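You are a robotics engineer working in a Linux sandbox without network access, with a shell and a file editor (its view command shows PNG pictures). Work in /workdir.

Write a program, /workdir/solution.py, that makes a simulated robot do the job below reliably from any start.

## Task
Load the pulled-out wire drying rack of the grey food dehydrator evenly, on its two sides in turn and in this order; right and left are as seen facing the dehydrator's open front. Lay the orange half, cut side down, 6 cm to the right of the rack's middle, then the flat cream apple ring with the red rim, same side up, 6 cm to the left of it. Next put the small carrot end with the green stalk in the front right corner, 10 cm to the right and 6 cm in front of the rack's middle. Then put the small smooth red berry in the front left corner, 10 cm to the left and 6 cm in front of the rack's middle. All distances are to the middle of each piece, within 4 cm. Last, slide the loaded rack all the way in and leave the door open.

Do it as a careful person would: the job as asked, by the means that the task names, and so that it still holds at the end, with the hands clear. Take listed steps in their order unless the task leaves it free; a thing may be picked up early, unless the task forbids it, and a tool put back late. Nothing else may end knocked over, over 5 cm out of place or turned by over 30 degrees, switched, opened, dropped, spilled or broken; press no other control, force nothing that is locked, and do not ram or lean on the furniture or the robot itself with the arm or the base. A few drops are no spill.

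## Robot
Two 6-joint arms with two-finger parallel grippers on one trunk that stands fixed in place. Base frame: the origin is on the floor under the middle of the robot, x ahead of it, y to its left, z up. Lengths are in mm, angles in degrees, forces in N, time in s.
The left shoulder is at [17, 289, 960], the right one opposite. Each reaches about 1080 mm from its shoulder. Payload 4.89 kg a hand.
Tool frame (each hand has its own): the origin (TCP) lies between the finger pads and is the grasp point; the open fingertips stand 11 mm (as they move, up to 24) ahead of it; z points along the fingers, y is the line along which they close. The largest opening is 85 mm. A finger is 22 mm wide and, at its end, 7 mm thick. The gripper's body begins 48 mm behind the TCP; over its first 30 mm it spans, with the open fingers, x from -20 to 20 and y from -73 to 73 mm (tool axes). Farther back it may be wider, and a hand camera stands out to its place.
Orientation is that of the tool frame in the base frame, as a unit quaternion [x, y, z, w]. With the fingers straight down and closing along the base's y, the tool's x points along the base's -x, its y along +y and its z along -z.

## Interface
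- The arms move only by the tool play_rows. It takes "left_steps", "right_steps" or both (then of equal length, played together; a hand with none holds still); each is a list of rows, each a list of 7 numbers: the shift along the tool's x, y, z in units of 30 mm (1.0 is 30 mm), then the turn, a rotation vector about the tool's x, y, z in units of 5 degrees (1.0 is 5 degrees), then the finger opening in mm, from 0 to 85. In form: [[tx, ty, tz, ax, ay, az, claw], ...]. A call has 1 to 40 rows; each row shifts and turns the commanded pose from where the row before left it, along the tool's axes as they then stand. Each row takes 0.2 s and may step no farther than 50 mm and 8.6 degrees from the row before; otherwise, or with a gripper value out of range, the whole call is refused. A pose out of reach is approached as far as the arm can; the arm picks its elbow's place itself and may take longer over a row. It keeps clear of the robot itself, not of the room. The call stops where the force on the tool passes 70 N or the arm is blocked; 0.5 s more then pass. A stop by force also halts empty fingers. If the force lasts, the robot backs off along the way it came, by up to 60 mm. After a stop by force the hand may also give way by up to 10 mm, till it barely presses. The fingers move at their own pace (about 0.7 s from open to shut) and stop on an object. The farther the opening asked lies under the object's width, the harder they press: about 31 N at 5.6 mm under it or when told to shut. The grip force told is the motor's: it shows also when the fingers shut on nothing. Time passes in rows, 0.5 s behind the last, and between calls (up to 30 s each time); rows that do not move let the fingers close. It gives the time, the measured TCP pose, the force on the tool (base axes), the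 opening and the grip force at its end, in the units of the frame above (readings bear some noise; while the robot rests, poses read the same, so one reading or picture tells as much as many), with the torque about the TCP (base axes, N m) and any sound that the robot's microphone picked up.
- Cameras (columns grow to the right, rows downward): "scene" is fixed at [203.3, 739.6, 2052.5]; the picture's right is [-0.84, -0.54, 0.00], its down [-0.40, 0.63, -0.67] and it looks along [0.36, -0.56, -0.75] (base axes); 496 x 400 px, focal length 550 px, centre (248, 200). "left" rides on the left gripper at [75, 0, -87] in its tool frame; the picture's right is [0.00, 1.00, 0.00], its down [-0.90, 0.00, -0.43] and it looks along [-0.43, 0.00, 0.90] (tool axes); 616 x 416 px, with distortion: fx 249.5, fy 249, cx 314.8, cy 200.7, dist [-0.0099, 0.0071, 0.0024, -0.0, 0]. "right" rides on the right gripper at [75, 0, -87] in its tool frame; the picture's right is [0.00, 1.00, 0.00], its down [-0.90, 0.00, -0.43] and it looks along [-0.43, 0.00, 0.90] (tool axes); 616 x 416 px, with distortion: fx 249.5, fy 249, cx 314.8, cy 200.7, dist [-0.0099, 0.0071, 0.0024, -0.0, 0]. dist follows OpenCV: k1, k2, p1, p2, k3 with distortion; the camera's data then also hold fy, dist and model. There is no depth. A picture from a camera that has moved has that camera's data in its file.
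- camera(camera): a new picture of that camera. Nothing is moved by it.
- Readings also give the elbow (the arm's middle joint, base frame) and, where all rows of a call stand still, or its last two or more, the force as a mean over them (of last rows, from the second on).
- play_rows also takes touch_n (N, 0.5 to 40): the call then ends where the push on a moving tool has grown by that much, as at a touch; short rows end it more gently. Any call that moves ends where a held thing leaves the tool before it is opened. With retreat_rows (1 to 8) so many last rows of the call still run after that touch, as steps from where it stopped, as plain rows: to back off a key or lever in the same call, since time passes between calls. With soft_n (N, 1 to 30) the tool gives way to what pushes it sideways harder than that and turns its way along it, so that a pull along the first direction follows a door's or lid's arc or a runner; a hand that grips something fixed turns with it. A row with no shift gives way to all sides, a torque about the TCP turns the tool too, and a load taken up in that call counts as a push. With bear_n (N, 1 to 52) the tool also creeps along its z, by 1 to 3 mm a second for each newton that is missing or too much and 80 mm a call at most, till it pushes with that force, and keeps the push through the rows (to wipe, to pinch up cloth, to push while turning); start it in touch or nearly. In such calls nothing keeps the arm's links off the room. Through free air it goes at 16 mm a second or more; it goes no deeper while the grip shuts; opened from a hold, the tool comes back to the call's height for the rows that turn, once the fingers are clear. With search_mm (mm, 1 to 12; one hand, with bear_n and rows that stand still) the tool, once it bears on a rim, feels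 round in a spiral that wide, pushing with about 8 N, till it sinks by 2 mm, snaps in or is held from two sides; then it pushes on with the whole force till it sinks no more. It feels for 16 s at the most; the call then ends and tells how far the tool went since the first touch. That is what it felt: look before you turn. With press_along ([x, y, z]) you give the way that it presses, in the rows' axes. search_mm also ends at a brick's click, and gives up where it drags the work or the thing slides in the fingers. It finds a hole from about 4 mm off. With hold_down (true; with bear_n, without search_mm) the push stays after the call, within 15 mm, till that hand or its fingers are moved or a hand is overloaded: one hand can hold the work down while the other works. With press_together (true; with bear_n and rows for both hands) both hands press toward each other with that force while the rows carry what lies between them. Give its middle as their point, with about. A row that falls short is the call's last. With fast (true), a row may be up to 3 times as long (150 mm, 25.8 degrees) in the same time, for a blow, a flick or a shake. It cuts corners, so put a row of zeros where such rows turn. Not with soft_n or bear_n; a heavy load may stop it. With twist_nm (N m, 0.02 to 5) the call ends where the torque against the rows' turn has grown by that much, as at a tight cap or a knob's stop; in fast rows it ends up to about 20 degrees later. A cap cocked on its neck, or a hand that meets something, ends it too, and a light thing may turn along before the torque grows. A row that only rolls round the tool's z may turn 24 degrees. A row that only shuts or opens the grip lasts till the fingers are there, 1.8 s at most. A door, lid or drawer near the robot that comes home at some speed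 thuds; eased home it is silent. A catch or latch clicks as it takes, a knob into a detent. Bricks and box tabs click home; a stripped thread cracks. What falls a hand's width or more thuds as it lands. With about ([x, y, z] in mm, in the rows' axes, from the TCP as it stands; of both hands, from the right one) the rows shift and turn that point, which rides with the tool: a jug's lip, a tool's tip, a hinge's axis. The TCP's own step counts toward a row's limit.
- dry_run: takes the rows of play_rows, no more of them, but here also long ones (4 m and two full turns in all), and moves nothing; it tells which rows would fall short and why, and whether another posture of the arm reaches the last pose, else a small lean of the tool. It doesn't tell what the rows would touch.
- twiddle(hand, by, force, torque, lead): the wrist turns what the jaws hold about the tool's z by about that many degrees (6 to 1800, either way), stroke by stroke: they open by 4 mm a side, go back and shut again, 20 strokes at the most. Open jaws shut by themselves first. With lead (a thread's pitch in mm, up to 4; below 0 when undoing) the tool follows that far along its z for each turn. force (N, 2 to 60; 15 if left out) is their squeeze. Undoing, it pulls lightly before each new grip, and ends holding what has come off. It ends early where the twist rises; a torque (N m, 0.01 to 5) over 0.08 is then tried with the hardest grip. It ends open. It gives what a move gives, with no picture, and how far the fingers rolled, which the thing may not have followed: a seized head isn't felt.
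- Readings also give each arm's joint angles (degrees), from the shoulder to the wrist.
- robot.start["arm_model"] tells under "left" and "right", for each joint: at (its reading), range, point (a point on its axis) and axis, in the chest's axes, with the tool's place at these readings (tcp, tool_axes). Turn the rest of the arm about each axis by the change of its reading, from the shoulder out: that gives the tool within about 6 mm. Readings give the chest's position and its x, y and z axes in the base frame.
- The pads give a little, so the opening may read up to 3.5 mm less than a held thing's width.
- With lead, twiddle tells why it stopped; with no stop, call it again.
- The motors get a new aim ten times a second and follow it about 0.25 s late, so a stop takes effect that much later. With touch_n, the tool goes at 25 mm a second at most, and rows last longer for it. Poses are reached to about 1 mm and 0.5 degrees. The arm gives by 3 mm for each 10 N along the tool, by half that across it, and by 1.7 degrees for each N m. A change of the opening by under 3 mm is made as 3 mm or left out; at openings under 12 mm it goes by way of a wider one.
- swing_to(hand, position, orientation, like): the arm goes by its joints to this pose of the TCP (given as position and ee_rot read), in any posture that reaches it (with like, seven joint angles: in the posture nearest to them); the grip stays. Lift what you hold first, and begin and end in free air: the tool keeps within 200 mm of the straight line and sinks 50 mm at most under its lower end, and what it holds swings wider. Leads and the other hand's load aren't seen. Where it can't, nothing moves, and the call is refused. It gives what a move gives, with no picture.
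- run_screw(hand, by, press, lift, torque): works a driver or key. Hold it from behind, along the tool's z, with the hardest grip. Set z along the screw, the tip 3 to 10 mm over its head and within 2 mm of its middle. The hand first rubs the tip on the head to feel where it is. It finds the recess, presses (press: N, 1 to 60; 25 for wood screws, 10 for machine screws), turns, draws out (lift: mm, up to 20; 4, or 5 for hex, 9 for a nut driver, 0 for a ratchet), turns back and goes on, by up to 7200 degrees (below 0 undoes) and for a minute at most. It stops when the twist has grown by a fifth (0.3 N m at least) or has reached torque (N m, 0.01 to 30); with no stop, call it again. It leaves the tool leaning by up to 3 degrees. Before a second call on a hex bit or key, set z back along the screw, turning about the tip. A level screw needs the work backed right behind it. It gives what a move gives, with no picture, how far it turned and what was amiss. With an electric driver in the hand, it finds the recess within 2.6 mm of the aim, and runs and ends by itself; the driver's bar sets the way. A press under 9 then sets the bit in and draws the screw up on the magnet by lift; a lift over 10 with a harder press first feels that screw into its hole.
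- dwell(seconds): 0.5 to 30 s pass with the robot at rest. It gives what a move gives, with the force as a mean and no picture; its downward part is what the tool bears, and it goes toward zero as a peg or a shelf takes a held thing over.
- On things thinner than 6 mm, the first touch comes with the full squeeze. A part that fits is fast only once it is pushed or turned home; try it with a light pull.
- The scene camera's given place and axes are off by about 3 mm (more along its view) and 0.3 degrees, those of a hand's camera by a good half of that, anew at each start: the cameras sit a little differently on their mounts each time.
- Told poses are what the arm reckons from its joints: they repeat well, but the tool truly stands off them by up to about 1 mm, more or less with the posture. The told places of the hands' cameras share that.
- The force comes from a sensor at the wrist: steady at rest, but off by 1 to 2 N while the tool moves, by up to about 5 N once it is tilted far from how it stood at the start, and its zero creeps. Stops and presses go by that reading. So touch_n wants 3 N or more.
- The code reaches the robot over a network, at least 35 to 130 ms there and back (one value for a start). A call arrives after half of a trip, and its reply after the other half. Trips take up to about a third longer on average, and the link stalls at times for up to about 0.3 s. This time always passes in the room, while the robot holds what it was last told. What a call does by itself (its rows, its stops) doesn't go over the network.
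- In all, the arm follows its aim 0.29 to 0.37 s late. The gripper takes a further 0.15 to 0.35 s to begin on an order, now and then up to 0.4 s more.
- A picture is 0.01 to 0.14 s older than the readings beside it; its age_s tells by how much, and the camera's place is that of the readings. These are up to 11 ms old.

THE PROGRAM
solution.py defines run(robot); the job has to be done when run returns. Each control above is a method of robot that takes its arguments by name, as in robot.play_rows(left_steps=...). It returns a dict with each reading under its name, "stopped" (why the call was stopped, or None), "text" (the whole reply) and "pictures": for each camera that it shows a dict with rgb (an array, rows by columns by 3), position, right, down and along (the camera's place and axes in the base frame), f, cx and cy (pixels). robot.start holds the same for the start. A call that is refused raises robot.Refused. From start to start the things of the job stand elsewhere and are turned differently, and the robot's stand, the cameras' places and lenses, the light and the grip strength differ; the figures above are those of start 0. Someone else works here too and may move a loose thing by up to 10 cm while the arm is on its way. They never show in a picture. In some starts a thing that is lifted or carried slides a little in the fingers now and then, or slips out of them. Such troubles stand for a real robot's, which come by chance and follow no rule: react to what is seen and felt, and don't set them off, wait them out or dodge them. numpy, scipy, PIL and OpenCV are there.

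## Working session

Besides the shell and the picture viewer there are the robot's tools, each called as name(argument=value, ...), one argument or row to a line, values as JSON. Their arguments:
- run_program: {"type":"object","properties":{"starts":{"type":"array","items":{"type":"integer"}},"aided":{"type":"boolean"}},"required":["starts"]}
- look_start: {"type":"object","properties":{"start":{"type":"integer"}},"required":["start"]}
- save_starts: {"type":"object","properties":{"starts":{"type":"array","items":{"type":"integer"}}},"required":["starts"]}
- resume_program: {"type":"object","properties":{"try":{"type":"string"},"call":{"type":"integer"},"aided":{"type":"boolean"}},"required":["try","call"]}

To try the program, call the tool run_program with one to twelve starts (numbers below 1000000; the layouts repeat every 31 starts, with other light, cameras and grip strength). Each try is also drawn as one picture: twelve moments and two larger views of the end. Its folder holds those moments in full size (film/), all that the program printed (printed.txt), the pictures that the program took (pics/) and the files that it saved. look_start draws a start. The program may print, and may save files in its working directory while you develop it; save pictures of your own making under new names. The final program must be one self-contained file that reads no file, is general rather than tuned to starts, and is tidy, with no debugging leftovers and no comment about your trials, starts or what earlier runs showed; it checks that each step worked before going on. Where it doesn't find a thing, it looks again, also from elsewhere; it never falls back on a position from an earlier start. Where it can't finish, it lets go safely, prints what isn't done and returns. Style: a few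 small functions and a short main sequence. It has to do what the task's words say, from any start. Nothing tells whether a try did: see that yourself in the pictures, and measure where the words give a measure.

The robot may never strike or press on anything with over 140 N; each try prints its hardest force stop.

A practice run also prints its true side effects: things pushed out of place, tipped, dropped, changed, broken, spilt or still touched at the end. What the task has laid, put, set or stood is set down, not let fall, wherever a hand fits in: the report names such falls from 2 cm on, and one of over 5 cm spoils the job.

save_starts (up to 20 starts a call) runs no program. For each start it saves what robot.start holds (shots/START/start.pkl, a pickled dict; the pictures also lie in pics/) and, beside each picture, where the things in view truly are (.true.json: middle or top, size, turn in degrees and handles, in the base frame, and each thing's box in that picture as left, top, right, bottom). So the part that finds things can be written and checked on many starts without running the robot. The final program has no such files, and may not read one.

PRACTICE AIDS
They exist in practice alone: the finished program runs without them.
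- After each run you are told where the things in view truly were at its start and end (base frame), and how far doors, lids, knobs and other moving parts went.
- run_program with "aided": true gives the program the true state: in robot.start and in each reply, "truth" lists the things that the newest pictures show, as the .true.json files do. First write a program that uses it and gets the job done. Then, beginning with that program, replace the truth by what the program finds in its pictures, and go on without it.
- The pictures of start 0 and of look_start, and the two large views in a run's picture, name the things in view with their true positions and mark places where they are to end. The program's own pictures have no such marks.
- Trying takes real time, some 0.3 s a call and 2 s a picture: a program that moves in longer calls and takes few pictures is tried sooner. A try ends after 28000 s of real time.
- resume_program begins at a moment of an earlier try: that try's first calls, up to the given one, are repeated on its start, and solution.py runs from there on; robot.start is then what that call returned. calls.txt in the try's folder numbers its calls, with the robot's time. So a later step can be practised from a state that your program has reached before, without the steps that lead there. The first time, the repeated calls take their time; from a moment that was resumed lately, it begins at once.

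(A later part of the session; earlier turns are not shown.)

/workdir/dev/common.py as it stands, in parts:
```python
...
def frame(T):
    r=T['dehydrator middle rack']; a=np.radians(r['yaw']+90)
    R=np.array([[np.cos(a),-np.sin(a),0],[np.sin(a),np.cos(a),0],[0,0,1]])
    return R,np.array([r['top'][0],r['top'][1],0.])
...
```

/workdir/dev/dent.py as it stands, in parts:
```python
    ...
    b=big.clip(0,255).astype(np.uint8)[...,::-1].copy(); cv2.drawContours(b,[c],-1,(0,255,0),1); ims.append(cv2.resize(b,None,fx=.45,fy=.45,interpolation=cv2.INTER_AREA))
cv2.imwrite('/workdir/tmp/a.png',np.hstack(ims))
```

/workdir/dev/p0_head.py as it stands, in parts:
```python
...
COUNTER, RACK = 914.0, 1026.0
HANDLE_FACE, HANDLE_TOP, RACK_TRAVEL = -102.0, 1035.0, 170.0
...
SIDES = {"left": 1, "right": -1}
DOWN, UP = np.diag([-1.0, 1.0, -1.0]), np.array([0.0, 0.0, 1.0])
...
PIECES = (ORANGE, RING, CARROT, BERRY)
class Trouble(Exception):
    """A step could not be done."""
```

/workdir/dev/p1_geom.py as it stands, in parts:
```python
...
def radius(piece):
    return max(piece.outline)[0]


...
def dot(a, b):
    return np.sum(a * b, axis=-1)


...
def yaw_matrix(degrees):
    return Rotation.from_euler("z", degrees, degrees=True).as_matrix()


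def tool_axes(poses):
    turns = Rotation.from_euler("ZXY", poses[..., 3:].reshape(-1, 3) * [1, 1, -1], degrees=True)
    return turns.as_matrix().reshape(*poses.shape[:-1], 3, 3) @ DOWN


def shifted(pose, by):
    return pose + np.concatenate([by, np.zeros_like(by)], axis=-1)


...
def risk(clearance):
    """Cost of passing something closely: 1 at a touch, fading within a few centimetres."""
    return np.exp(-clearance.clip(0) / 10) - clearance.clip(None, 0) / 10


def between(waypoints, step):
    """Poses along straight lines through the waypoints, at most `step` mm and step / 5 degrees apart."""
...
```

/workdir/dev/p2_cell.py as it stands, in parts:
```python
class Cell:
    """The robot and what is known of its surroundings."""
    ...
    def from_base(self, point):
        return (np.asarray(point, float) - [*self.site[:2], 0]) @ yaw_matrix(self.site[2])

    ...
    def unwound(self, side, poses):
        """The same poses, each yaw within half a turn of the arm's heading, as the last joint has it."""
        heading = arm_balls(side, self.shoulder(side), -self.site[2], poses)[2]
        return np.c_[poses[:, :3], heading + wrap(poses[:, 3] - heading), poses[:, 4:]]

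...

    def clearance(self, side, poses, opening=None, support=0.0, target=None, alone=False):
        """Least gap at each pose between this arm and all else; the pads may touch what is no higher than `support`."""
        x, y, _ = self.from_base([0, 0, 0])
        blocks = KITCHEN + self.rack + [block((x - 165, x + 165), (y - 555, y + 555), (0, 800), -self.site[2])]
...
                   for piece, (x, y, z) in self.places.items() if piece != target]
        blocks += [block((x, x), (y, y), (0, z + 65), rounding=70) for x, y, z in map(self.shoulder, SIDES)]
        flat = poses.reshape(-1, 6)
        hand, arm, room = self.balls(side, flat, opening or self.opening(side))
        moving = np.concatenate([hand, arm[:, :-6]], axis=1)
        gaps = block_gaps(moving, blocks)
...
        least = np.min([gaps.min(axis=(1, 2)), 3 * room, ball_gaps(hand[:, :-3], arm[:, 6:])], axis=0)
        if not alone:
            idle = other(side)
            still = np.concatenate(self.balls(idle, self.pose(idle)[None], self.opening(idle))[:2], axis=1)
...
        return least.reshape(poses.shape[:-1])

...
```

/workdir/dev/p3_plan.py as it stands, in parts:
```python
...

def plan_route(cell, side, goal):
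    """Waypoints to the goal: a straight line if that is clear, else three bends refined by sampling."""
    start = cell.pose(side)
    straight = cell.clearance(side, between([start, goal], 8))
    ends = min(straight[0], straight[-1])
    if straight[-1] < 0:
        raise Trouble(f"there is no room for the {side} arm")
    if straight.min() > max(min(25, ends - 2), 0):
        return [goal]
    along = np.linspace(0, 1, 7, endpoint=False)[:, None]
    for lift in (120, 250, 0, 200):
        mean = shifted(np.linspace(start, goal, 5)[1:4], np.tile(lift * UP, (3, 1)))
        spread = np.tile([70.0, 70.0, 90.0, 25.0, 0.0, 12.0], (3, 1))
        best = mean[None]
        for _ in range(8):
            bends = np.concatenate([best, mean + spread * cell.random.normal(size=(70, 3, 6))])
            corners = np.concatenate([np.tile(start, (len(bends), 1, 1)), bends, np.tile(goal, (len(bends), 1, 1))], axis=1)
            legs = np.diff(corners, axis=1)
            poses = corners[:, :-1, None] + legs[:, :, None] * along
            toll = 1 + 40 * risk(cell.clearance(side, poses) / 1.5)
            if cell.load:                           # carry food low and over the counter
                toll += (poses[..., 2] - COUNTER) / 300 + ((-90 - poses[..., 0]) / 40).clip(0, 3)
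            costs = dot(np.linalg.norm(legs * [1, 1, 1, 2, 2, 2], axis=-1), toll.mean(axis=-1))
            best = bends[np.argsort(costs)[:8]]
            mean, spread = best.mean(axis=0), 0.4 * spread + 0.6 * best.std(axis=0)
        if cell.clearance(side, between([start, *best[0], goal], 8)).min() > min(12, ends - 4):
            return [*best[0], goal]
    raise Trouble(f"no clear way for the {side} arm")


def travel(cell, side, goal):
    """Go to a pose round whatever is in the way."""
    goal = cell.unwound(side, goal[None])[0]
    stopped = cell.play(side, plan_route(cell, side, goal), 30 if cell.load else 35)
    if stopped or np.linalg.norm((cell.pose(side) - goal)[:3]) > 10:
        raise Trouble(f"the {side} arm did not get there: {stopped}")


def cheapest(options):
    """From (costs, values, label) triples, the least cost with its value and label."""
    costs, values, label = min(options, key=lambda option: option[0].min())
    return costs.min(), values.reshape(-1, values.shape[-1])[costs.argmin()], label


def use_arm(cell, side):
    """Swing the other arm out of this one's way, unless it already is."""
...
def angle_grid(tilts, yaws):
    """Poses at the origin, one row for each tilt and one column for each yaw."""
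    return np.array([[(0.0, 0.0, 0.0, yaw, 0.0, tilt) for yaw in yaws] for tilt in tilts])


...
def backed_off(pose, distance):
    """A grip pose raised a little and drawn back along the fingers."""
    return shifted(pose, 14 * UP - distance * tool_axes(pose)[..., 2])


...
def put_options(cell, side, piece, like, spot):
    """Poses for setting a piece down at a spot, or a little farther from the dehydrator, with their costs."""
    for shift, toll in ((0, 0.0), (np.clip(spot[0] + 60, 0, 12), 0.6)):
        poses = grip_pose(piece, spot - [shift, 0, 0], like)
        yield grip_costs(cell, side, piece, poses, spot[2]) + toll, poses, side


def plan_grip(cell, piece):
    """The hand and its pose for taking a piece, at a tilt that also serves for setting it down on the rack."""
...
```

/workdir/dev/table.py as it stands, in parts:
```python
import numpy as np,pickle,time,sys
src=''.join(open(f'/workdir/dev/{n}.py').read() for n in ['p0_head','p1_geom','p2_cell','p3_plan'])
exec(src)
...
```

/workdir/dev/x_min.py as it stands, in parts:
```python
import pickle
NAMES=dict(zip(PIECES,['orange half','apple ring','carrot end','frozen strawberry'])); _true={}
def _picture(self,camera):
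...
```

```bash
cd /workdir/dev && python3 - <<'E'
s=open('p3_plan.py').read()
a=s.index('def plan_route'); b=s.index('def travel')
s=s[:a]+'''def fall_hazard(cell, poses):
    """How bad it is if food slips out at these poses: worse from high up, near the counter's edge or over other food."""
    x, y, z = np.moveaxis(poses[..., :3], -1, 0)
    over_rack = (abs(x + 25) < 55) & (abs(y) < 105)
    fall = (z - 40 - np.where(over_rack, RACK, COUNTER)).clip(0, 250) / 100
    edge = np.maximum(-70 - x, -320 - y).clip(0) / 15
    food = sum(5 * risk((np.hypot(x - u, y - v) - radius(piece) - 36).clip(0) / 3) for piece, (u, v, _) in cell.places.items())
    return (0.1 + fall) * (1 + edge + food)


def route_costs(cell, side, corners):
    """The length of each route, weighted by how close it comes to things and by the hazard to carried food."""
    legs = np.diff(corners, axis=1)
    poses = corners[:, :-1, None] + legs[:, :, None] * (np.arange(8)[:, None] + 0.5) / 8
    toll = 1 + 40 * risk(cell.clearance(side, poses, skim=2.5) / 1.5) + (6 * fall_hazard(cell, poses) if cell.load else 0)
    return dot(np.linalg.norm(legs * [1, 1, 1, 4, 4, 4], axis=-1), toll.mean(axis=-1))


def plan_route(cell, side, goal):
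    """Waypoints to the goal: a straight line if that is clear, else three bends improved by random trials."""
    start = cell.pose(side)
    straight = cell.clearance(side, between([start, goal], 8))
    ends = min(straight[0], straight[-1])
    if straight[-1] < 0:
        raise Trouble(f"there is no room for the {side} arm")
    if not cell.load and straight.min() > max(min(30, ends - 2), 0):
        return [goal]
    routes = np.array([np.linspace(start, goal, 5)] * 2 + [start + np.outer(shares, goal - start) for shares in
                      ((0, 0, 0.5, 1, 1), (0, 0.3, 0.3, 0.8, 1))] * 3)
    routes[1:, 2:4, 2] = max(start[2], goal[2]) + np.array([120, 0, 0, 130, 130, 250, 250])[:, None]
    costs = route_costs(cell, side, routes)
    for effort in range(60):
        trials = routes[cell.random.integers(len(routes), size=60)]
        noise = cell.random.normal(size=(60, 3, 6)) * (cell.random.random((60, 3, 6)) < 0.4)
        trials[:, 1:4] += noise * [60, 60, 60, 20, 0, 8] * (1 - effort % 20 / 24)
        routes, costs = np.r_[routes, trials], np.r_[costs, route_costs(cell, side, trials)]
        routes, costs = routes[np.argsort(costs)[:8]], np.sort(costs)[:8]
        if effort % 20 == 19 and cell.clearance(side, between(routes[0], 8)).min() > min(12, ends - 4):
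            return routes[0, 1:]
    raise Trouble(f"no clear way for the {side} arm")


'''+s[b:]
open('p3_plan.py','w').write(s)
s=open('p2_cell.py').read()
s=s.replace('''target=None, alone=False):
        """Least gap at each pose between this arm and all else; the pads may touch what is no higher than `support`."""''','''target=None, alone=False, skim=1.0):
        """Least gap at each pose between this arm and all else.

        The pads and their load may touch what is no higher than `support`; their gaps to the counter,
        the rack and the food count `skim` times.
        """''')
s=s.replace('''        gaps[:, :len(self.load) + 4, np.array(blocks)[:, 7] <= support] = np.inf
''','''        tips, tops = gaps[:, :len(self.load) + 4], np.array(blocks)[:, 7]
        tips[..., tops <= HANDLE_TOP] *= skim
        tips[..., tops <= support] = np.inf
''')
open('p2_cell.py','w').write(s)
E
cat > routes.py <<'E'
import numpy as np,pickle,time,sys,cv2
np.set_printoptions(suppress=True,precision=0,linewidth=200)
src=''.join(open(f'/workdir/dev/{n}.py').read() for n in ['p0_head','p1_geom','p2_cell','p3_plan'])
exec(src)
NAMES=dict(zip(PIECES,['orange half','apple ring','carrot end','frozen strawberry']))
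from common import load as ld
ims=[]
for i in map(int,sys.argv[1:]):
    d,T=ld(i)
    class R: start=d
    c=Cell(R); r=T['dehydrator middle rack']; c.site=np.array([*r['top'][:2],r['yaw']+90])
    P={s:c.pose(s) for s in SIDES}; c.pose=lambda s:P[s]
    G={s:85 for s in SIDES}; c.opening=lambda s:G[s]
    def play(side,w,step,**k): P[side]=np.array(w[-1])
    c.play=play
    for p,n in NAMES.items(): c.places[p]=np.r_[c.from_base(T[n]['centre'])[:2],COUNTER] if n in T else np.array([200,-260,COUNTER])
    im=np.full((260,560,3),255,np.uint8); f=lambda x,y:(int((680-y)/2),int((300-x)/2))
    cv2.rectangle(im,f(-146,-389),f(400,900),(0,0,0)); cv2.rectangle(im,f(52,-160),f(360,160),(0,0,0),2); cv2.rectangle(im,f(-90,-138),f(52,138),(0,0,0)); cv2.line(im,f(50,158),f(-238,285),(0,0,0),3); cv2.putText(im,str(i),(5,20),0,.6,(0,0,0))
    for p in PIECES: cv2.circle(im,f(*c.places[p][:2]),int(radius(p)/2),(0,128,255),1)
    for p in PIECES:
        side,pose=plan_grip(c,p); use_arm(c,side); pose=c.unwound(side,pose[None])[0]; G[side]=p.opening
        t0=time.time(); s0=P[side]; rt=plan_route(c,side,backed_off(pose,90)); t1=time.time()-t0; m0=c.clearance(side,between([s0,*rt],5)).min()
        foot=c.places.pop(p); rim = foot + 12 * UP + (radius(p) - 12) * yaw_matrix(range(0, 360, 60))[:, :, 0]
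        c.load = [(*m, 12) for m in (rim - pose[:3]) @ tool_axes(pose)]; G[side]=2*radius(p)-2
        P[side]=shifted(pose,22*UP)
        _,pp,_=cheapest(put_options(c,side,p,angle_grid([pose[5]],range(-180,180,10)),np.r_[p.goal,RACK])); pp=c.unwound(side,pp[None])[0]
        t0=time.time(); rt=plan_route(c,side,shifted(pp,22*UP)); w=between([P[side],*rt],35); fine=between([P[side],*rt],5)
        print(i,p.name[:5],f'in {t1:.1f}s clr {m0:.0f} | carry {time.time()-t0:.1f}s rows {len(w)} high {(fall_hazard(c,w)>.6).sum()} hazard {fall_hazard(c,w).sum():.0f} clr {c.clearance(side,fine).min():.0f} top {w[:,2].max():.0f} dyaw {np.ptp(w[:,3]):.0f} dtilt {abs(w[:,5]-pose[5]).max():.0f}')
        for q in w: 
            h=np.clip((q[2]-950)/280,0,1); cv2.circle(im,f(*q[:2]),3,(int(255*(1-h)),0,int(255*h)),-1)
        c.load=[]; c.places[p]=np.r_[p.goal,RACK]; P[side]=backed_off(pp,90); G[side]=p.opening
    ims.append(im)
while len(ims)%2: ims.append(ims[0]*0)
cv2.imwrite('/workdir/tmp/a.png',np.vstack([np.hstack(ims[k:k+2]) for k in range(0,len(ims),2)]))
E
time python3 routes.py 18 29 21 7 1 9
```

```text
18 orang in 0.8s clr 16 | carry 1.1s rows 61 high 42 hazard 54 clr 12 top 1086 dyaw 340 dtilt 25
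18 apple in 0.0s clr 34 | carry 1.0s rows 23 high 19 hazard 42 clr 18 top 1229 dyaw 43 dtilt 6
18 carro in 0.0s clr 56 | carry 0.9s rows 20 high 7 hazard 16 clr 12 top 1074 dyaw 75 dtilt 3
18 berry in 0.0s clr 67 | carry 1.0s rows 31 high 18 hazard 62 clr 17 top 1253 dyaw 95 dtilt 20
29 orang in 0.0s clr 13 | carry 1.0s rows 26 high 9 hazard 17 clr 13 top 1106 dyaw 26 dtilt 23
29 apple in 0.0s clr 69 | carry 1.0s rows 22 high 19 hazard 38 clr 22 top 1237 dyaw 5 dtilt 3
29 carro in 0.7s clr 33 | carry 1.1s rows 18 high 6 hazard 15 clr 12 top 1074 dyaw 60 dtilt 12
29 berry in 0.0s clr 58 | carry 1.1s rows 26 high 19 hazard 64 clr 15 top 1241 dyaw 90 dtilt 3
21 orang in 0.0s clr 48 | carry 1.1s rows 13 high 10 hazard 13 clr 14 top 1070 dyaw 25 dtilt 3
21 apple in 0.0s clr 24 | carry 1.4s rows 22 high 19 hazard 39 clr 12 top 1225 dyaw 30 dtilt 9
21 carro in 0.0s clr 49 | carry 2.7s rows 18 high 7 hazard 16 clr 13 top 1074 dyaw 80 dtilt 5Traceback (most recent call last):
  File "/workdir/dev/routes.py", line 27, in <module>
    t0=time.time(); rt=plan_route(c,side,shifted(pp,22*UP)); w=between([P[side],*rt],35); fine=between([P[side],*rt],5)
                       ~~~~~~~~~~^^^^^^^^^^^^^^^^^^^^^^^^^^
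  File "<string>", line 307, in plan_route
Trouble: no clear way for the left arm

real	0m33.120s
user	0m27.914s
sys	0m5.339s
```

View /workdir/tmp/a.png

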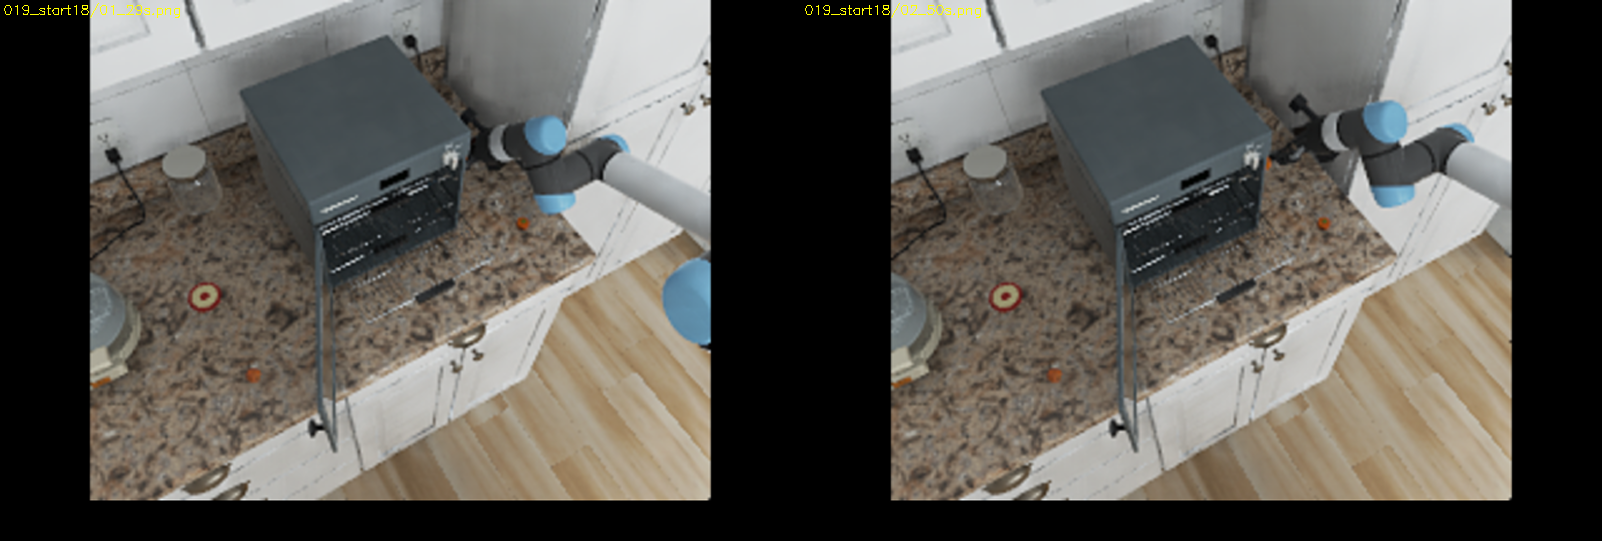

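```bash
cd /workdir/dev; ls -la; cat p0_head.py p1_geom.py p2_cell.py
```

```text
total 120
drwxr-xr-x 2 agent agent 4096 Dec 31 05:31 .
drwxr-xr-x 8 agent agent 4096 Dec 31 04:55 ..
-rw-r--r-- 1 agent agent 1896 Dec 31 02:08 common.py
-rw-r--r-- 1 agent agent  775 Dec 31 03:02 dent.py
-rw-r--r-- 1 agent agent 1777 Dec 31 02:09 explore_lib.py
-rw-r--r-- 1 agent agent  732 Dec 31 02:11 mont.py
-rw-r--r-- 1 agent agent 1761 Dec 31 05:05 p0_head.py
-rw-r--r-- 1 agent agent 6456 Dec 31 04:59 p1_geom.py
-rw-r--r-- 1 agent agent 5320 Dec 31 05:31 p2_cell.py
-rw-r--r-- 1 agent agent 7132 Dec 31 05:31 p3_plan.py
-rw-r--r-- 1 agent agent 7089 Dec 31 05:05 p5_steps.py
-rw-r--r-- 1 agent agent 2673 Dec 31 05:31 routes.py
-rw-r--r-- 1 agent agent 1733 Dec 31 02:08 t1.py
-rw-r--r-- 1 agent agent 2723 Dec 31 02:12 t2.py
-rw-r--r-- 1 agent agent 1501 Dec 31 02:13 t3.py
-rw-r--r-- 1 agent agent  896 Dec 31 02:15 t4.py
-rw-r--r-- 1 agent agent 2347 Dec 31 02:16 t5.py
-rw-r--r-- 1 agent agent 1456 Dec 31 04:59 table.py
-rw-r--r-- 1 agent agent 1152 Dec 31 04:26 x_aided.py
-rw-r--r-- 1 agent agent  795 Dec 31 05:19 x_aided0.py
-rw-r--r-- 1 agent agent 1069 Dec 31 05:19 x_exp.py
-rw-r--r-- 1 agent agent  531 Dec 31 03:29 x_grip.py
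-rw-r--r-- 1 agent agent 1572 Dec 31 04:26 x_log.py
-rw-r--r-- 1 agent agent  260 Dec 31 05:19 x_min.py
-rw-r--r-- 1 agent agent 4796 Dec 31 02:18 x_steps1.py
"""Load the dehydrator's pulled-out rack with four pieces of food and slide it in.

Places are given in the work frame: its origin is on the floor under the middle of the pulled-out
rack, x points into the dehydrator, y to the left and z up. A pose is (x, y, z, yaw, lean, tilt);
with all angles 0 the fingers point down and close along y, and tilt swings them forward.
"""
from collections import namedtuple
from itertools import product

import cv2
import numpy as np
from scipy.spatial.transform import Rotation

COUNTER, RACK = 914.0, 1026.0
HANDLE_FACE, HANDLE_TOP, RACK_TRAVEL = -102.0, 1035.0, 170.0
HOVER, ATTEMPTS = 90.0, 14
SIDES = {"left": 1, "right": -1}
DOWN, UP = np.diag([-1.0, 1.0, -1.0]), np.array([0.0, 0.0, 1.0])

CAMERA, SIGHT = np.array([75.0, 0.0, -87.0]), np.array([-0.34, 0.0, 0.94])   # in the tool frame

# outline: (radius, height) pairs; opening: of the fingers on the way in; gap: fingertips above the support;
# stiff: dislike of a tilted grip; closings: openings tried in turn until the grip force reaches squeeze (N)
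Piece = namedtuple("Piece", "name goal outline opening gap stiff closings squeeze")
ORANGE = Piece("orange half", (0, -60), ((36, 0), (34.5, 10), (30, 20), (22, 28.5), (10, 34.6)), 85, 1.0, 1.0,
               (67.4, 64.3, 61.2), 5.0)
RING = Piece("apple ring", (0, 60), ((33.3, 0), (33.3, 6)), 85, 0.5, 2.0, (67.4, 64.3, 61.2, 58.1), 4.0)
CARROT = Piece("carrot end", (-60, -100), ((14, 0), (13, 14), (4, 20)), 56, 2.0, 1.0, (28.6, 25.5, 22.4), 4.0)
BERRY = Piece("berry", (-60, 100), ((6, 0), (12.5, 6), (14.5, 14), (12.5, 22), (6, 27)), 56, 3.0, 1.0,
              tuple(np.arange(30.5, 21, -0.5)), 1.5)
PIECES = (ORANGE, RING, CARROT, BERRY)


class Trouble(Exception):
    """A step could not be done."""


# ---------------------------------------------------------------- the arms and the room

def block(x, y, z, yaw=0.0, rounding=0.0):
    """An upright block from its ranges, turned about its middle and grown by `rounding` in plan."""
    return [np.mean(x), np.mean(y), np.ptp(x) / 2, np.ptp(y) / 2, np.radians(yaw), rounding, *z]


RACK_BLOCKS = [block((-92, 52), (-140, 140), (1020, RACK)), block((HANDLE_FACE, -84), (-41, 41), (1022, HANDLE_TOP))]
KITCHEN = [
    block((-148, 480), (-390, 3000), (0, COUNTER)),
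    block((465, 900), (-3000, 3000), (0, 2500)),                    # wall
    block((150, 480), (-420, 3000), (1450, 2500)),                  # wall cabinets
    block((53, 480), (-1300, -402), (0, 2500)),                     # pantry
    block((22, 60), (-830, -720), (950, 1140)),                     # its knobs
    block((-160, 480), (-2300, -1300), (0, 2500)),                  # fridge
    block((50, 362), (-161, 161), (COUNTER, 1230)),                 # dehydrator
    block((24, 52), (-127, -93), (1178, 1214)),                     # its dial
    block((-257, 65), (211, 233), (COUNTER, 1170), yaw=-25),        # its door, which swings at a touch
    block((-220, -220), (304, 304), (1026, 1062), rounding=20),     # the door's knob
    block((250, 480), (235, 300), (COUNTER, 1050), rounding=55),    # things kept at the back
    block((195, 215), (600, 600), (COUNTER, 1060), rounding=105),   # egg cooker
    block((82, 130), (555, 650), (COUNTER, 1005)),                  # its handle and button
    block((70, 480), (790, 1400), (COUNTER, 1080)),                 # things farther along
]


def radius(piece):
    return max(piece.outline)[0]


def unit(vectors):
    return vectors / np.linalg.norm(vectors, axis=-1, keepdims=True)


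def dot(a, b):
    return np.sum(a * b, axis=-1)


def wrap(degrees):
    return (degrees + 180) % 360 - 180


def yaw_matrix(degrees):
    return Rotation.from_euler("z", degrees, degrees=True).as_matrix()


def tool_axes(poses):
    turns = Rotation.from_euler("ZXY", poses[..., 3:].reshape(-1, 3) * [1, 1, -1], degrees=True)
    return turns.as_matrix().reshape(*poses.shape[:-1], 3, 3) @ DOWN


def shifted(pose, by):
    return pose + np.concatenate([by, np.zeros_like(by)], axis=-1)


def tip_reach(opening):
    """How far the fingertips stand ahead of the TCP; they advance as the fingers close."""
    return 11 + 0.94 * (np.sqrt(57.15 ** 2 - (opening / 2 - 4.9) ** 2) - 43)


def hand_balls(opening):
    """Balls (x, y, z, radius) in the tool frame that cover the hand; the first four are the pads."""
    half, tip = opening / 2, tip_reach(opening)
    fingers = [(half + 5, tip - 8, 11), (half + 7, tip - 26, 12), (half + 14, tip - 54, 20), (half / 5 + 44, -84, 20)]
    return np.array([(0, sign * y, z, r) for y, z, r in fingers for sign in (1, -1)]
                    + [(0, 0, -76, 30), (0, 0, -118, 42), (-38, 0, -96, 24), (-38, 0, -116, 22), (83, 0, -99, 24),
                       (56, 0, -118, 12), (0, 0, -155, 43), (0, 0, -195, 46), (0, 0, -250, 47)])


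def arm_balls(side, shoulder, facing, poses):
    """Balls over the links from the wrist back, the degrees left to the joints' limits, and the arm's heading."""
    sign, axes = SIDES[side], tool_axes(poses)
    wrist3 = poses[:, :3] - 242 * axes[..., 2]
    out = wrist3 - shoulder
    heading = np.arctan2(out[:, 1], out[:, 0]) + sign * np.arcsin(134 / np.hypot(*out.T[:2]).clip(135))
    ahead = np.stack([np.cos(heading), np.sin(heading), 0 * heading], axis=-1)
    inward = sign * np.cross(ahead, UP)
    link = unit(sign * np.cross(inward, axes[..., 2]))
    wrist2 = wrist3 - 100 * link
    wrist1 = wrist2 - 127 * inward
    far, high = dot(wrist1 - shoulder, ahead), wrist1[:, 2] - shoulder[2]
    span = np.hypot(far, high)
    rise = np.arctan2(high, far) + np.arccos(((span ** 2 + 425 ** 2 - 392 ** 2) / (850 * span)).clip(-1, 1))
    bend = np.arccos(((span ** 2 - 425 ** 2 - 392 ** 2) / (850 * 392)).clip(-1, 1))
    elbow = shoulder + 425 * (np.cos(rise)[:, None] * ahead + np.sin(rise)[:, None] * UP)
    joints = np.degrees([heading, np.pi / 2 - rise, bend, np.pi / 2 - rise + bend + np.arctan2(link[:, 2], dot(link, ahead)),
                         np.arccos(dot(axes[..., 2], inward)), np.arctan2(dot(axes[..., 1], link), -dot(axes[..., 0], link))]).T
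    joints[:, 0] = wrap(joints[:, 0] - facing)
    room = np.minimum(joints - [-168, -93, 8, -64, 15, -173], [168, 110, 160, 271, 165, 173] - joints).min(axis=1)
    capsules = [(wrist2 + 50 * link, wrist2 - 10 * link, 49, 2), (wrist2 - 20 * inward, wrist1, 61, 3),
                (wrist1, elbow, 63, 10), (elbow + 20 * inward, elbow + 140 * inward, 66, 2),
                (elbow + 138 * inward, shoulder + 138 * inward, 68, 6)]
    balls = [np.c_[a + (b - a) * t, np.full(len(poses), r)] for a, b, r, n in capsules for t in np.linspace(0, 1, n)]
    return np.stack(balls, axis=1), room - (span - 817).clip(0), np.degrees(heading)


def block_gaps(balls, blocks):
    """Distance from each ball to each block, negative where they overlap."""
    x, y, z, size = np.moveaxis(balls.astype(np.float32), -1, 0)[..., None]
    mid_x, mid_y, half_x, half_y, yaw, rounding, low, top = np.array(blocks, np.float32).T

    def outside(a, b):
        return np.sqrt(a.clip(0) ** 2 + b.clip(0) ** 2) + np.maximum(a, b).clip(None, 0)

    x, y = x - mid_x, y - mid_y
    plan = outside(abs(x * np.cos(yaw) + y * np.sin(yaw)) - half_x, abs(y * np.cos(yaw) - x * np.sin(yaw)) - half_y)
    return outside(plan - rounding, np.maximum(low - z, z - top)) - size


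def ball_gaps(balls, others):
    """Least distance between two sets of balls."""
    a, b = balls.astype(np.float32)[..., :, None, :], others.astype(np.float32)[..., None, :, :]
    apart = np.sqrt(sum((a[..., i] - b[..., i]) ** 2 for i in range(3)))
    return (apart - a[..., 3] - b[..., 3]).min(axis=(-1, -2))


def risk(clearance):
    """Cost of passing something closely: 1 at a touch, fading within a few centimetres."""
    return np.exp(-clearance.clip(0) / 10) - clearance.clip(None, 0) / 10


def between(waypoints, step):
    """Poses along straight lines through the waypoints, at most `step` mm and step / 5 degrees apart."""
    poses = [waypoints[0]]
    for a, b in zip(waypoints, waypoints[1:]):
        count = int(max(np.linalg.norm((b - a)[:3]), 5 * abs(b - a)[3:].sum()) / step) + 1
        poses += list(np.linspace(a, b, count + 1)[1:])
    return np.array(poses)


class Cell:
    """The robot and what is known of its surroundings."""

    def __init__(self, robot):
        self.robot, self.reading = robot, robot.start
        self.site = np.zeros(3)                     # x, y and yaw of the work frame in the base frame
        self.grip = dict.fromkeys(SIDES, 85.0)      # opening asked of each hand
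        self.load = []                              # balls in the tool frame round the piece in the hand
        self.places = {}                            # middle of each piece's foot, while it is known
        self.traces = {}                            # where each piece was last seen or held
        self.rack = RACK_BLOCKS
        self.busy = None                            # the arm that is at work; the other one is parked
        self.random = np.random.default_rng(0)

    def from_base(self, point):
        return (np.asarray(point, float) - [*self.site[:2], 0]) @ yaw_matrix(self.site[2])

    def shoulder(self, side):
        return self.from_base([60, 420 * SIDES[side], self.reading["chest position"][2]])

    def unwound(self, side, poses):
        """The same poses, each yaw within half a turn of the arm's heading, as the last joint has it."""
        heading = arm_balls(side, self.shoulder(side), -self.site[2], poses)[2]
        return np.c_[poses[:, :3], heading + wrap(poses[:, 3] - heading), poses[:, 4:]]

    def pose(self, side):
        axes = yaw_matrix(-self.site[2]) @ Rotation.from_quat(self.reading[side + "_ee_rot"]).as_matrix()
        angles = Rotation.from_matrix(axes @ DOWN).as_euler("ZXY", degrees=True) * [1, 1, -1]
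        return self.unwound(side, np.r_[self.from_base(self.reading[side + "_position"]), angles][None])[0]

    def opening(self, side):
        return self.reading[side + "_opening"]

    def balls(self, side, poses, opening):
        """Balls over the load, the hand and the arm at these poses, and the room left to the joints."""
        hand = np.array([*self.load, *hand_balls(opening)] if side == self.busy else hand_balls(opening))
        middles = poses[:, None, :3] + hand[:, :3] @ tool_axes(poses).transpose(0, 2, 1)
        hand = np.concatenate([middles, np.tile(hand[:, 3:], (len(poses), 1, 1))], axis=-1)
        return hand, *arm_balls(side, self.shoulder(side), -self.site[2], poses)[:2]

    def clearance(self, side, poses, opening=None, support=0.0, target=None, alone=False, skim=1.0):
        """Least gap at each pose between this arm and all else.

        The pads and their load may touch what is no higher than `support`; their gaps to the counter,
        the rack and the food count `skim` times.
        """
        x, y, _ = self.from_base([0, 0, 0])
        blocks = KITCHEN + self.rack + [block((x - 165, x + 165), (y - 555, y + 555), (0, 800), -self.site[2])]
        blocks += [block((x, x), (y, y), (z, z + piece.outline[-1][1]), rounding=radius(piece))
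                   for piece, (x, y, z) in self.places.items() if piece != target]
        blocks += [block((x, x), (y, y), (0, z + 65), rounding=70) for x, y, z in map(self.shoulder, SIDES)]
        flat = poses.reshape(-1, 6)
        hand, arm, room = self.balls(side, flat, opening or self.opening(side))
        moving = np.concatenate([hand, arm[:, :-6]], axis=1)
        gaps = block_gaps(moving, blocks)
        tips, tops = gaps[:, :len(self.load) + 4], np.array(blocks)[:, 7]
        tips[..., tops <= HANDLE_TOP] *= skim
        tips[..., tops <= support] = np.inf
        least = np.min([gaps.min(axis=(1, 2)), 3 * room, ball_gaps(hand[:, :-3], arm[:, 6:])], axis=0)
        if not alone:
            idle = other(side)
            still = np.concatenate(self.balls(idle, self.pose(idle)[None], self.opening(idle))[:2], axis=1)
            least = np.minimum(least, ball_gaps(moving[:, 4:], still[:, 4:]) - 20)
        return least.reshape(poses.shape[:-1])

    def play(self, side, waypoints, step, **options):
        """Move along straight lines through the waypoints, `step` mm a row; tells why it stopped, if it did."""
        poses = between([self.pose(side), *waypoints], step)
        axes = tool_axes(poses)
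        shifts = np.einsum("nji,nj->ni", axes[:-1], np.diff(poses[:, :3], axis=0)) / 30
        turns = Rotation.from_matrix(axes[:-1].transpose(0, 2, 1) @ axes[1:]).as_rotvec(degrees=True) / 5
        rows = np.c_[shifts, turns, np.full(len(shifts), self.grip[side])].tolist()
        for first in range(0, len(rows), 40):
            self.reading = self.robot.play_rows(**{side + "_steps": rows[first:first + 40]}, **options)
            if self.reading["stopped"]:
                break
        return self.reading["stopped"]

    def set_grip(self, side, opening):
        self.grip[side] = float(opening)
        self.reading = self.robot.play_rows(**{side + "_steps": [[0] * 6 + [self.grip[side]]] * 4})

    def grip_force(self, side):
        """The grip force once the fingers have settled."""
        self.reading = self.robot.dwell(seconds=0.5)
        return self.reading[side + "_gripper_force"]

    def holds(self):
        return bool(self.load) and max(self.grip_force(self.busy) for _ in range(2)) > 0.6

    def picture(self, camera):
        return self.robot.camera(camera=camera)["pictures"][camera]


def other(side):
    return "left" if side == "right" else "right"
```

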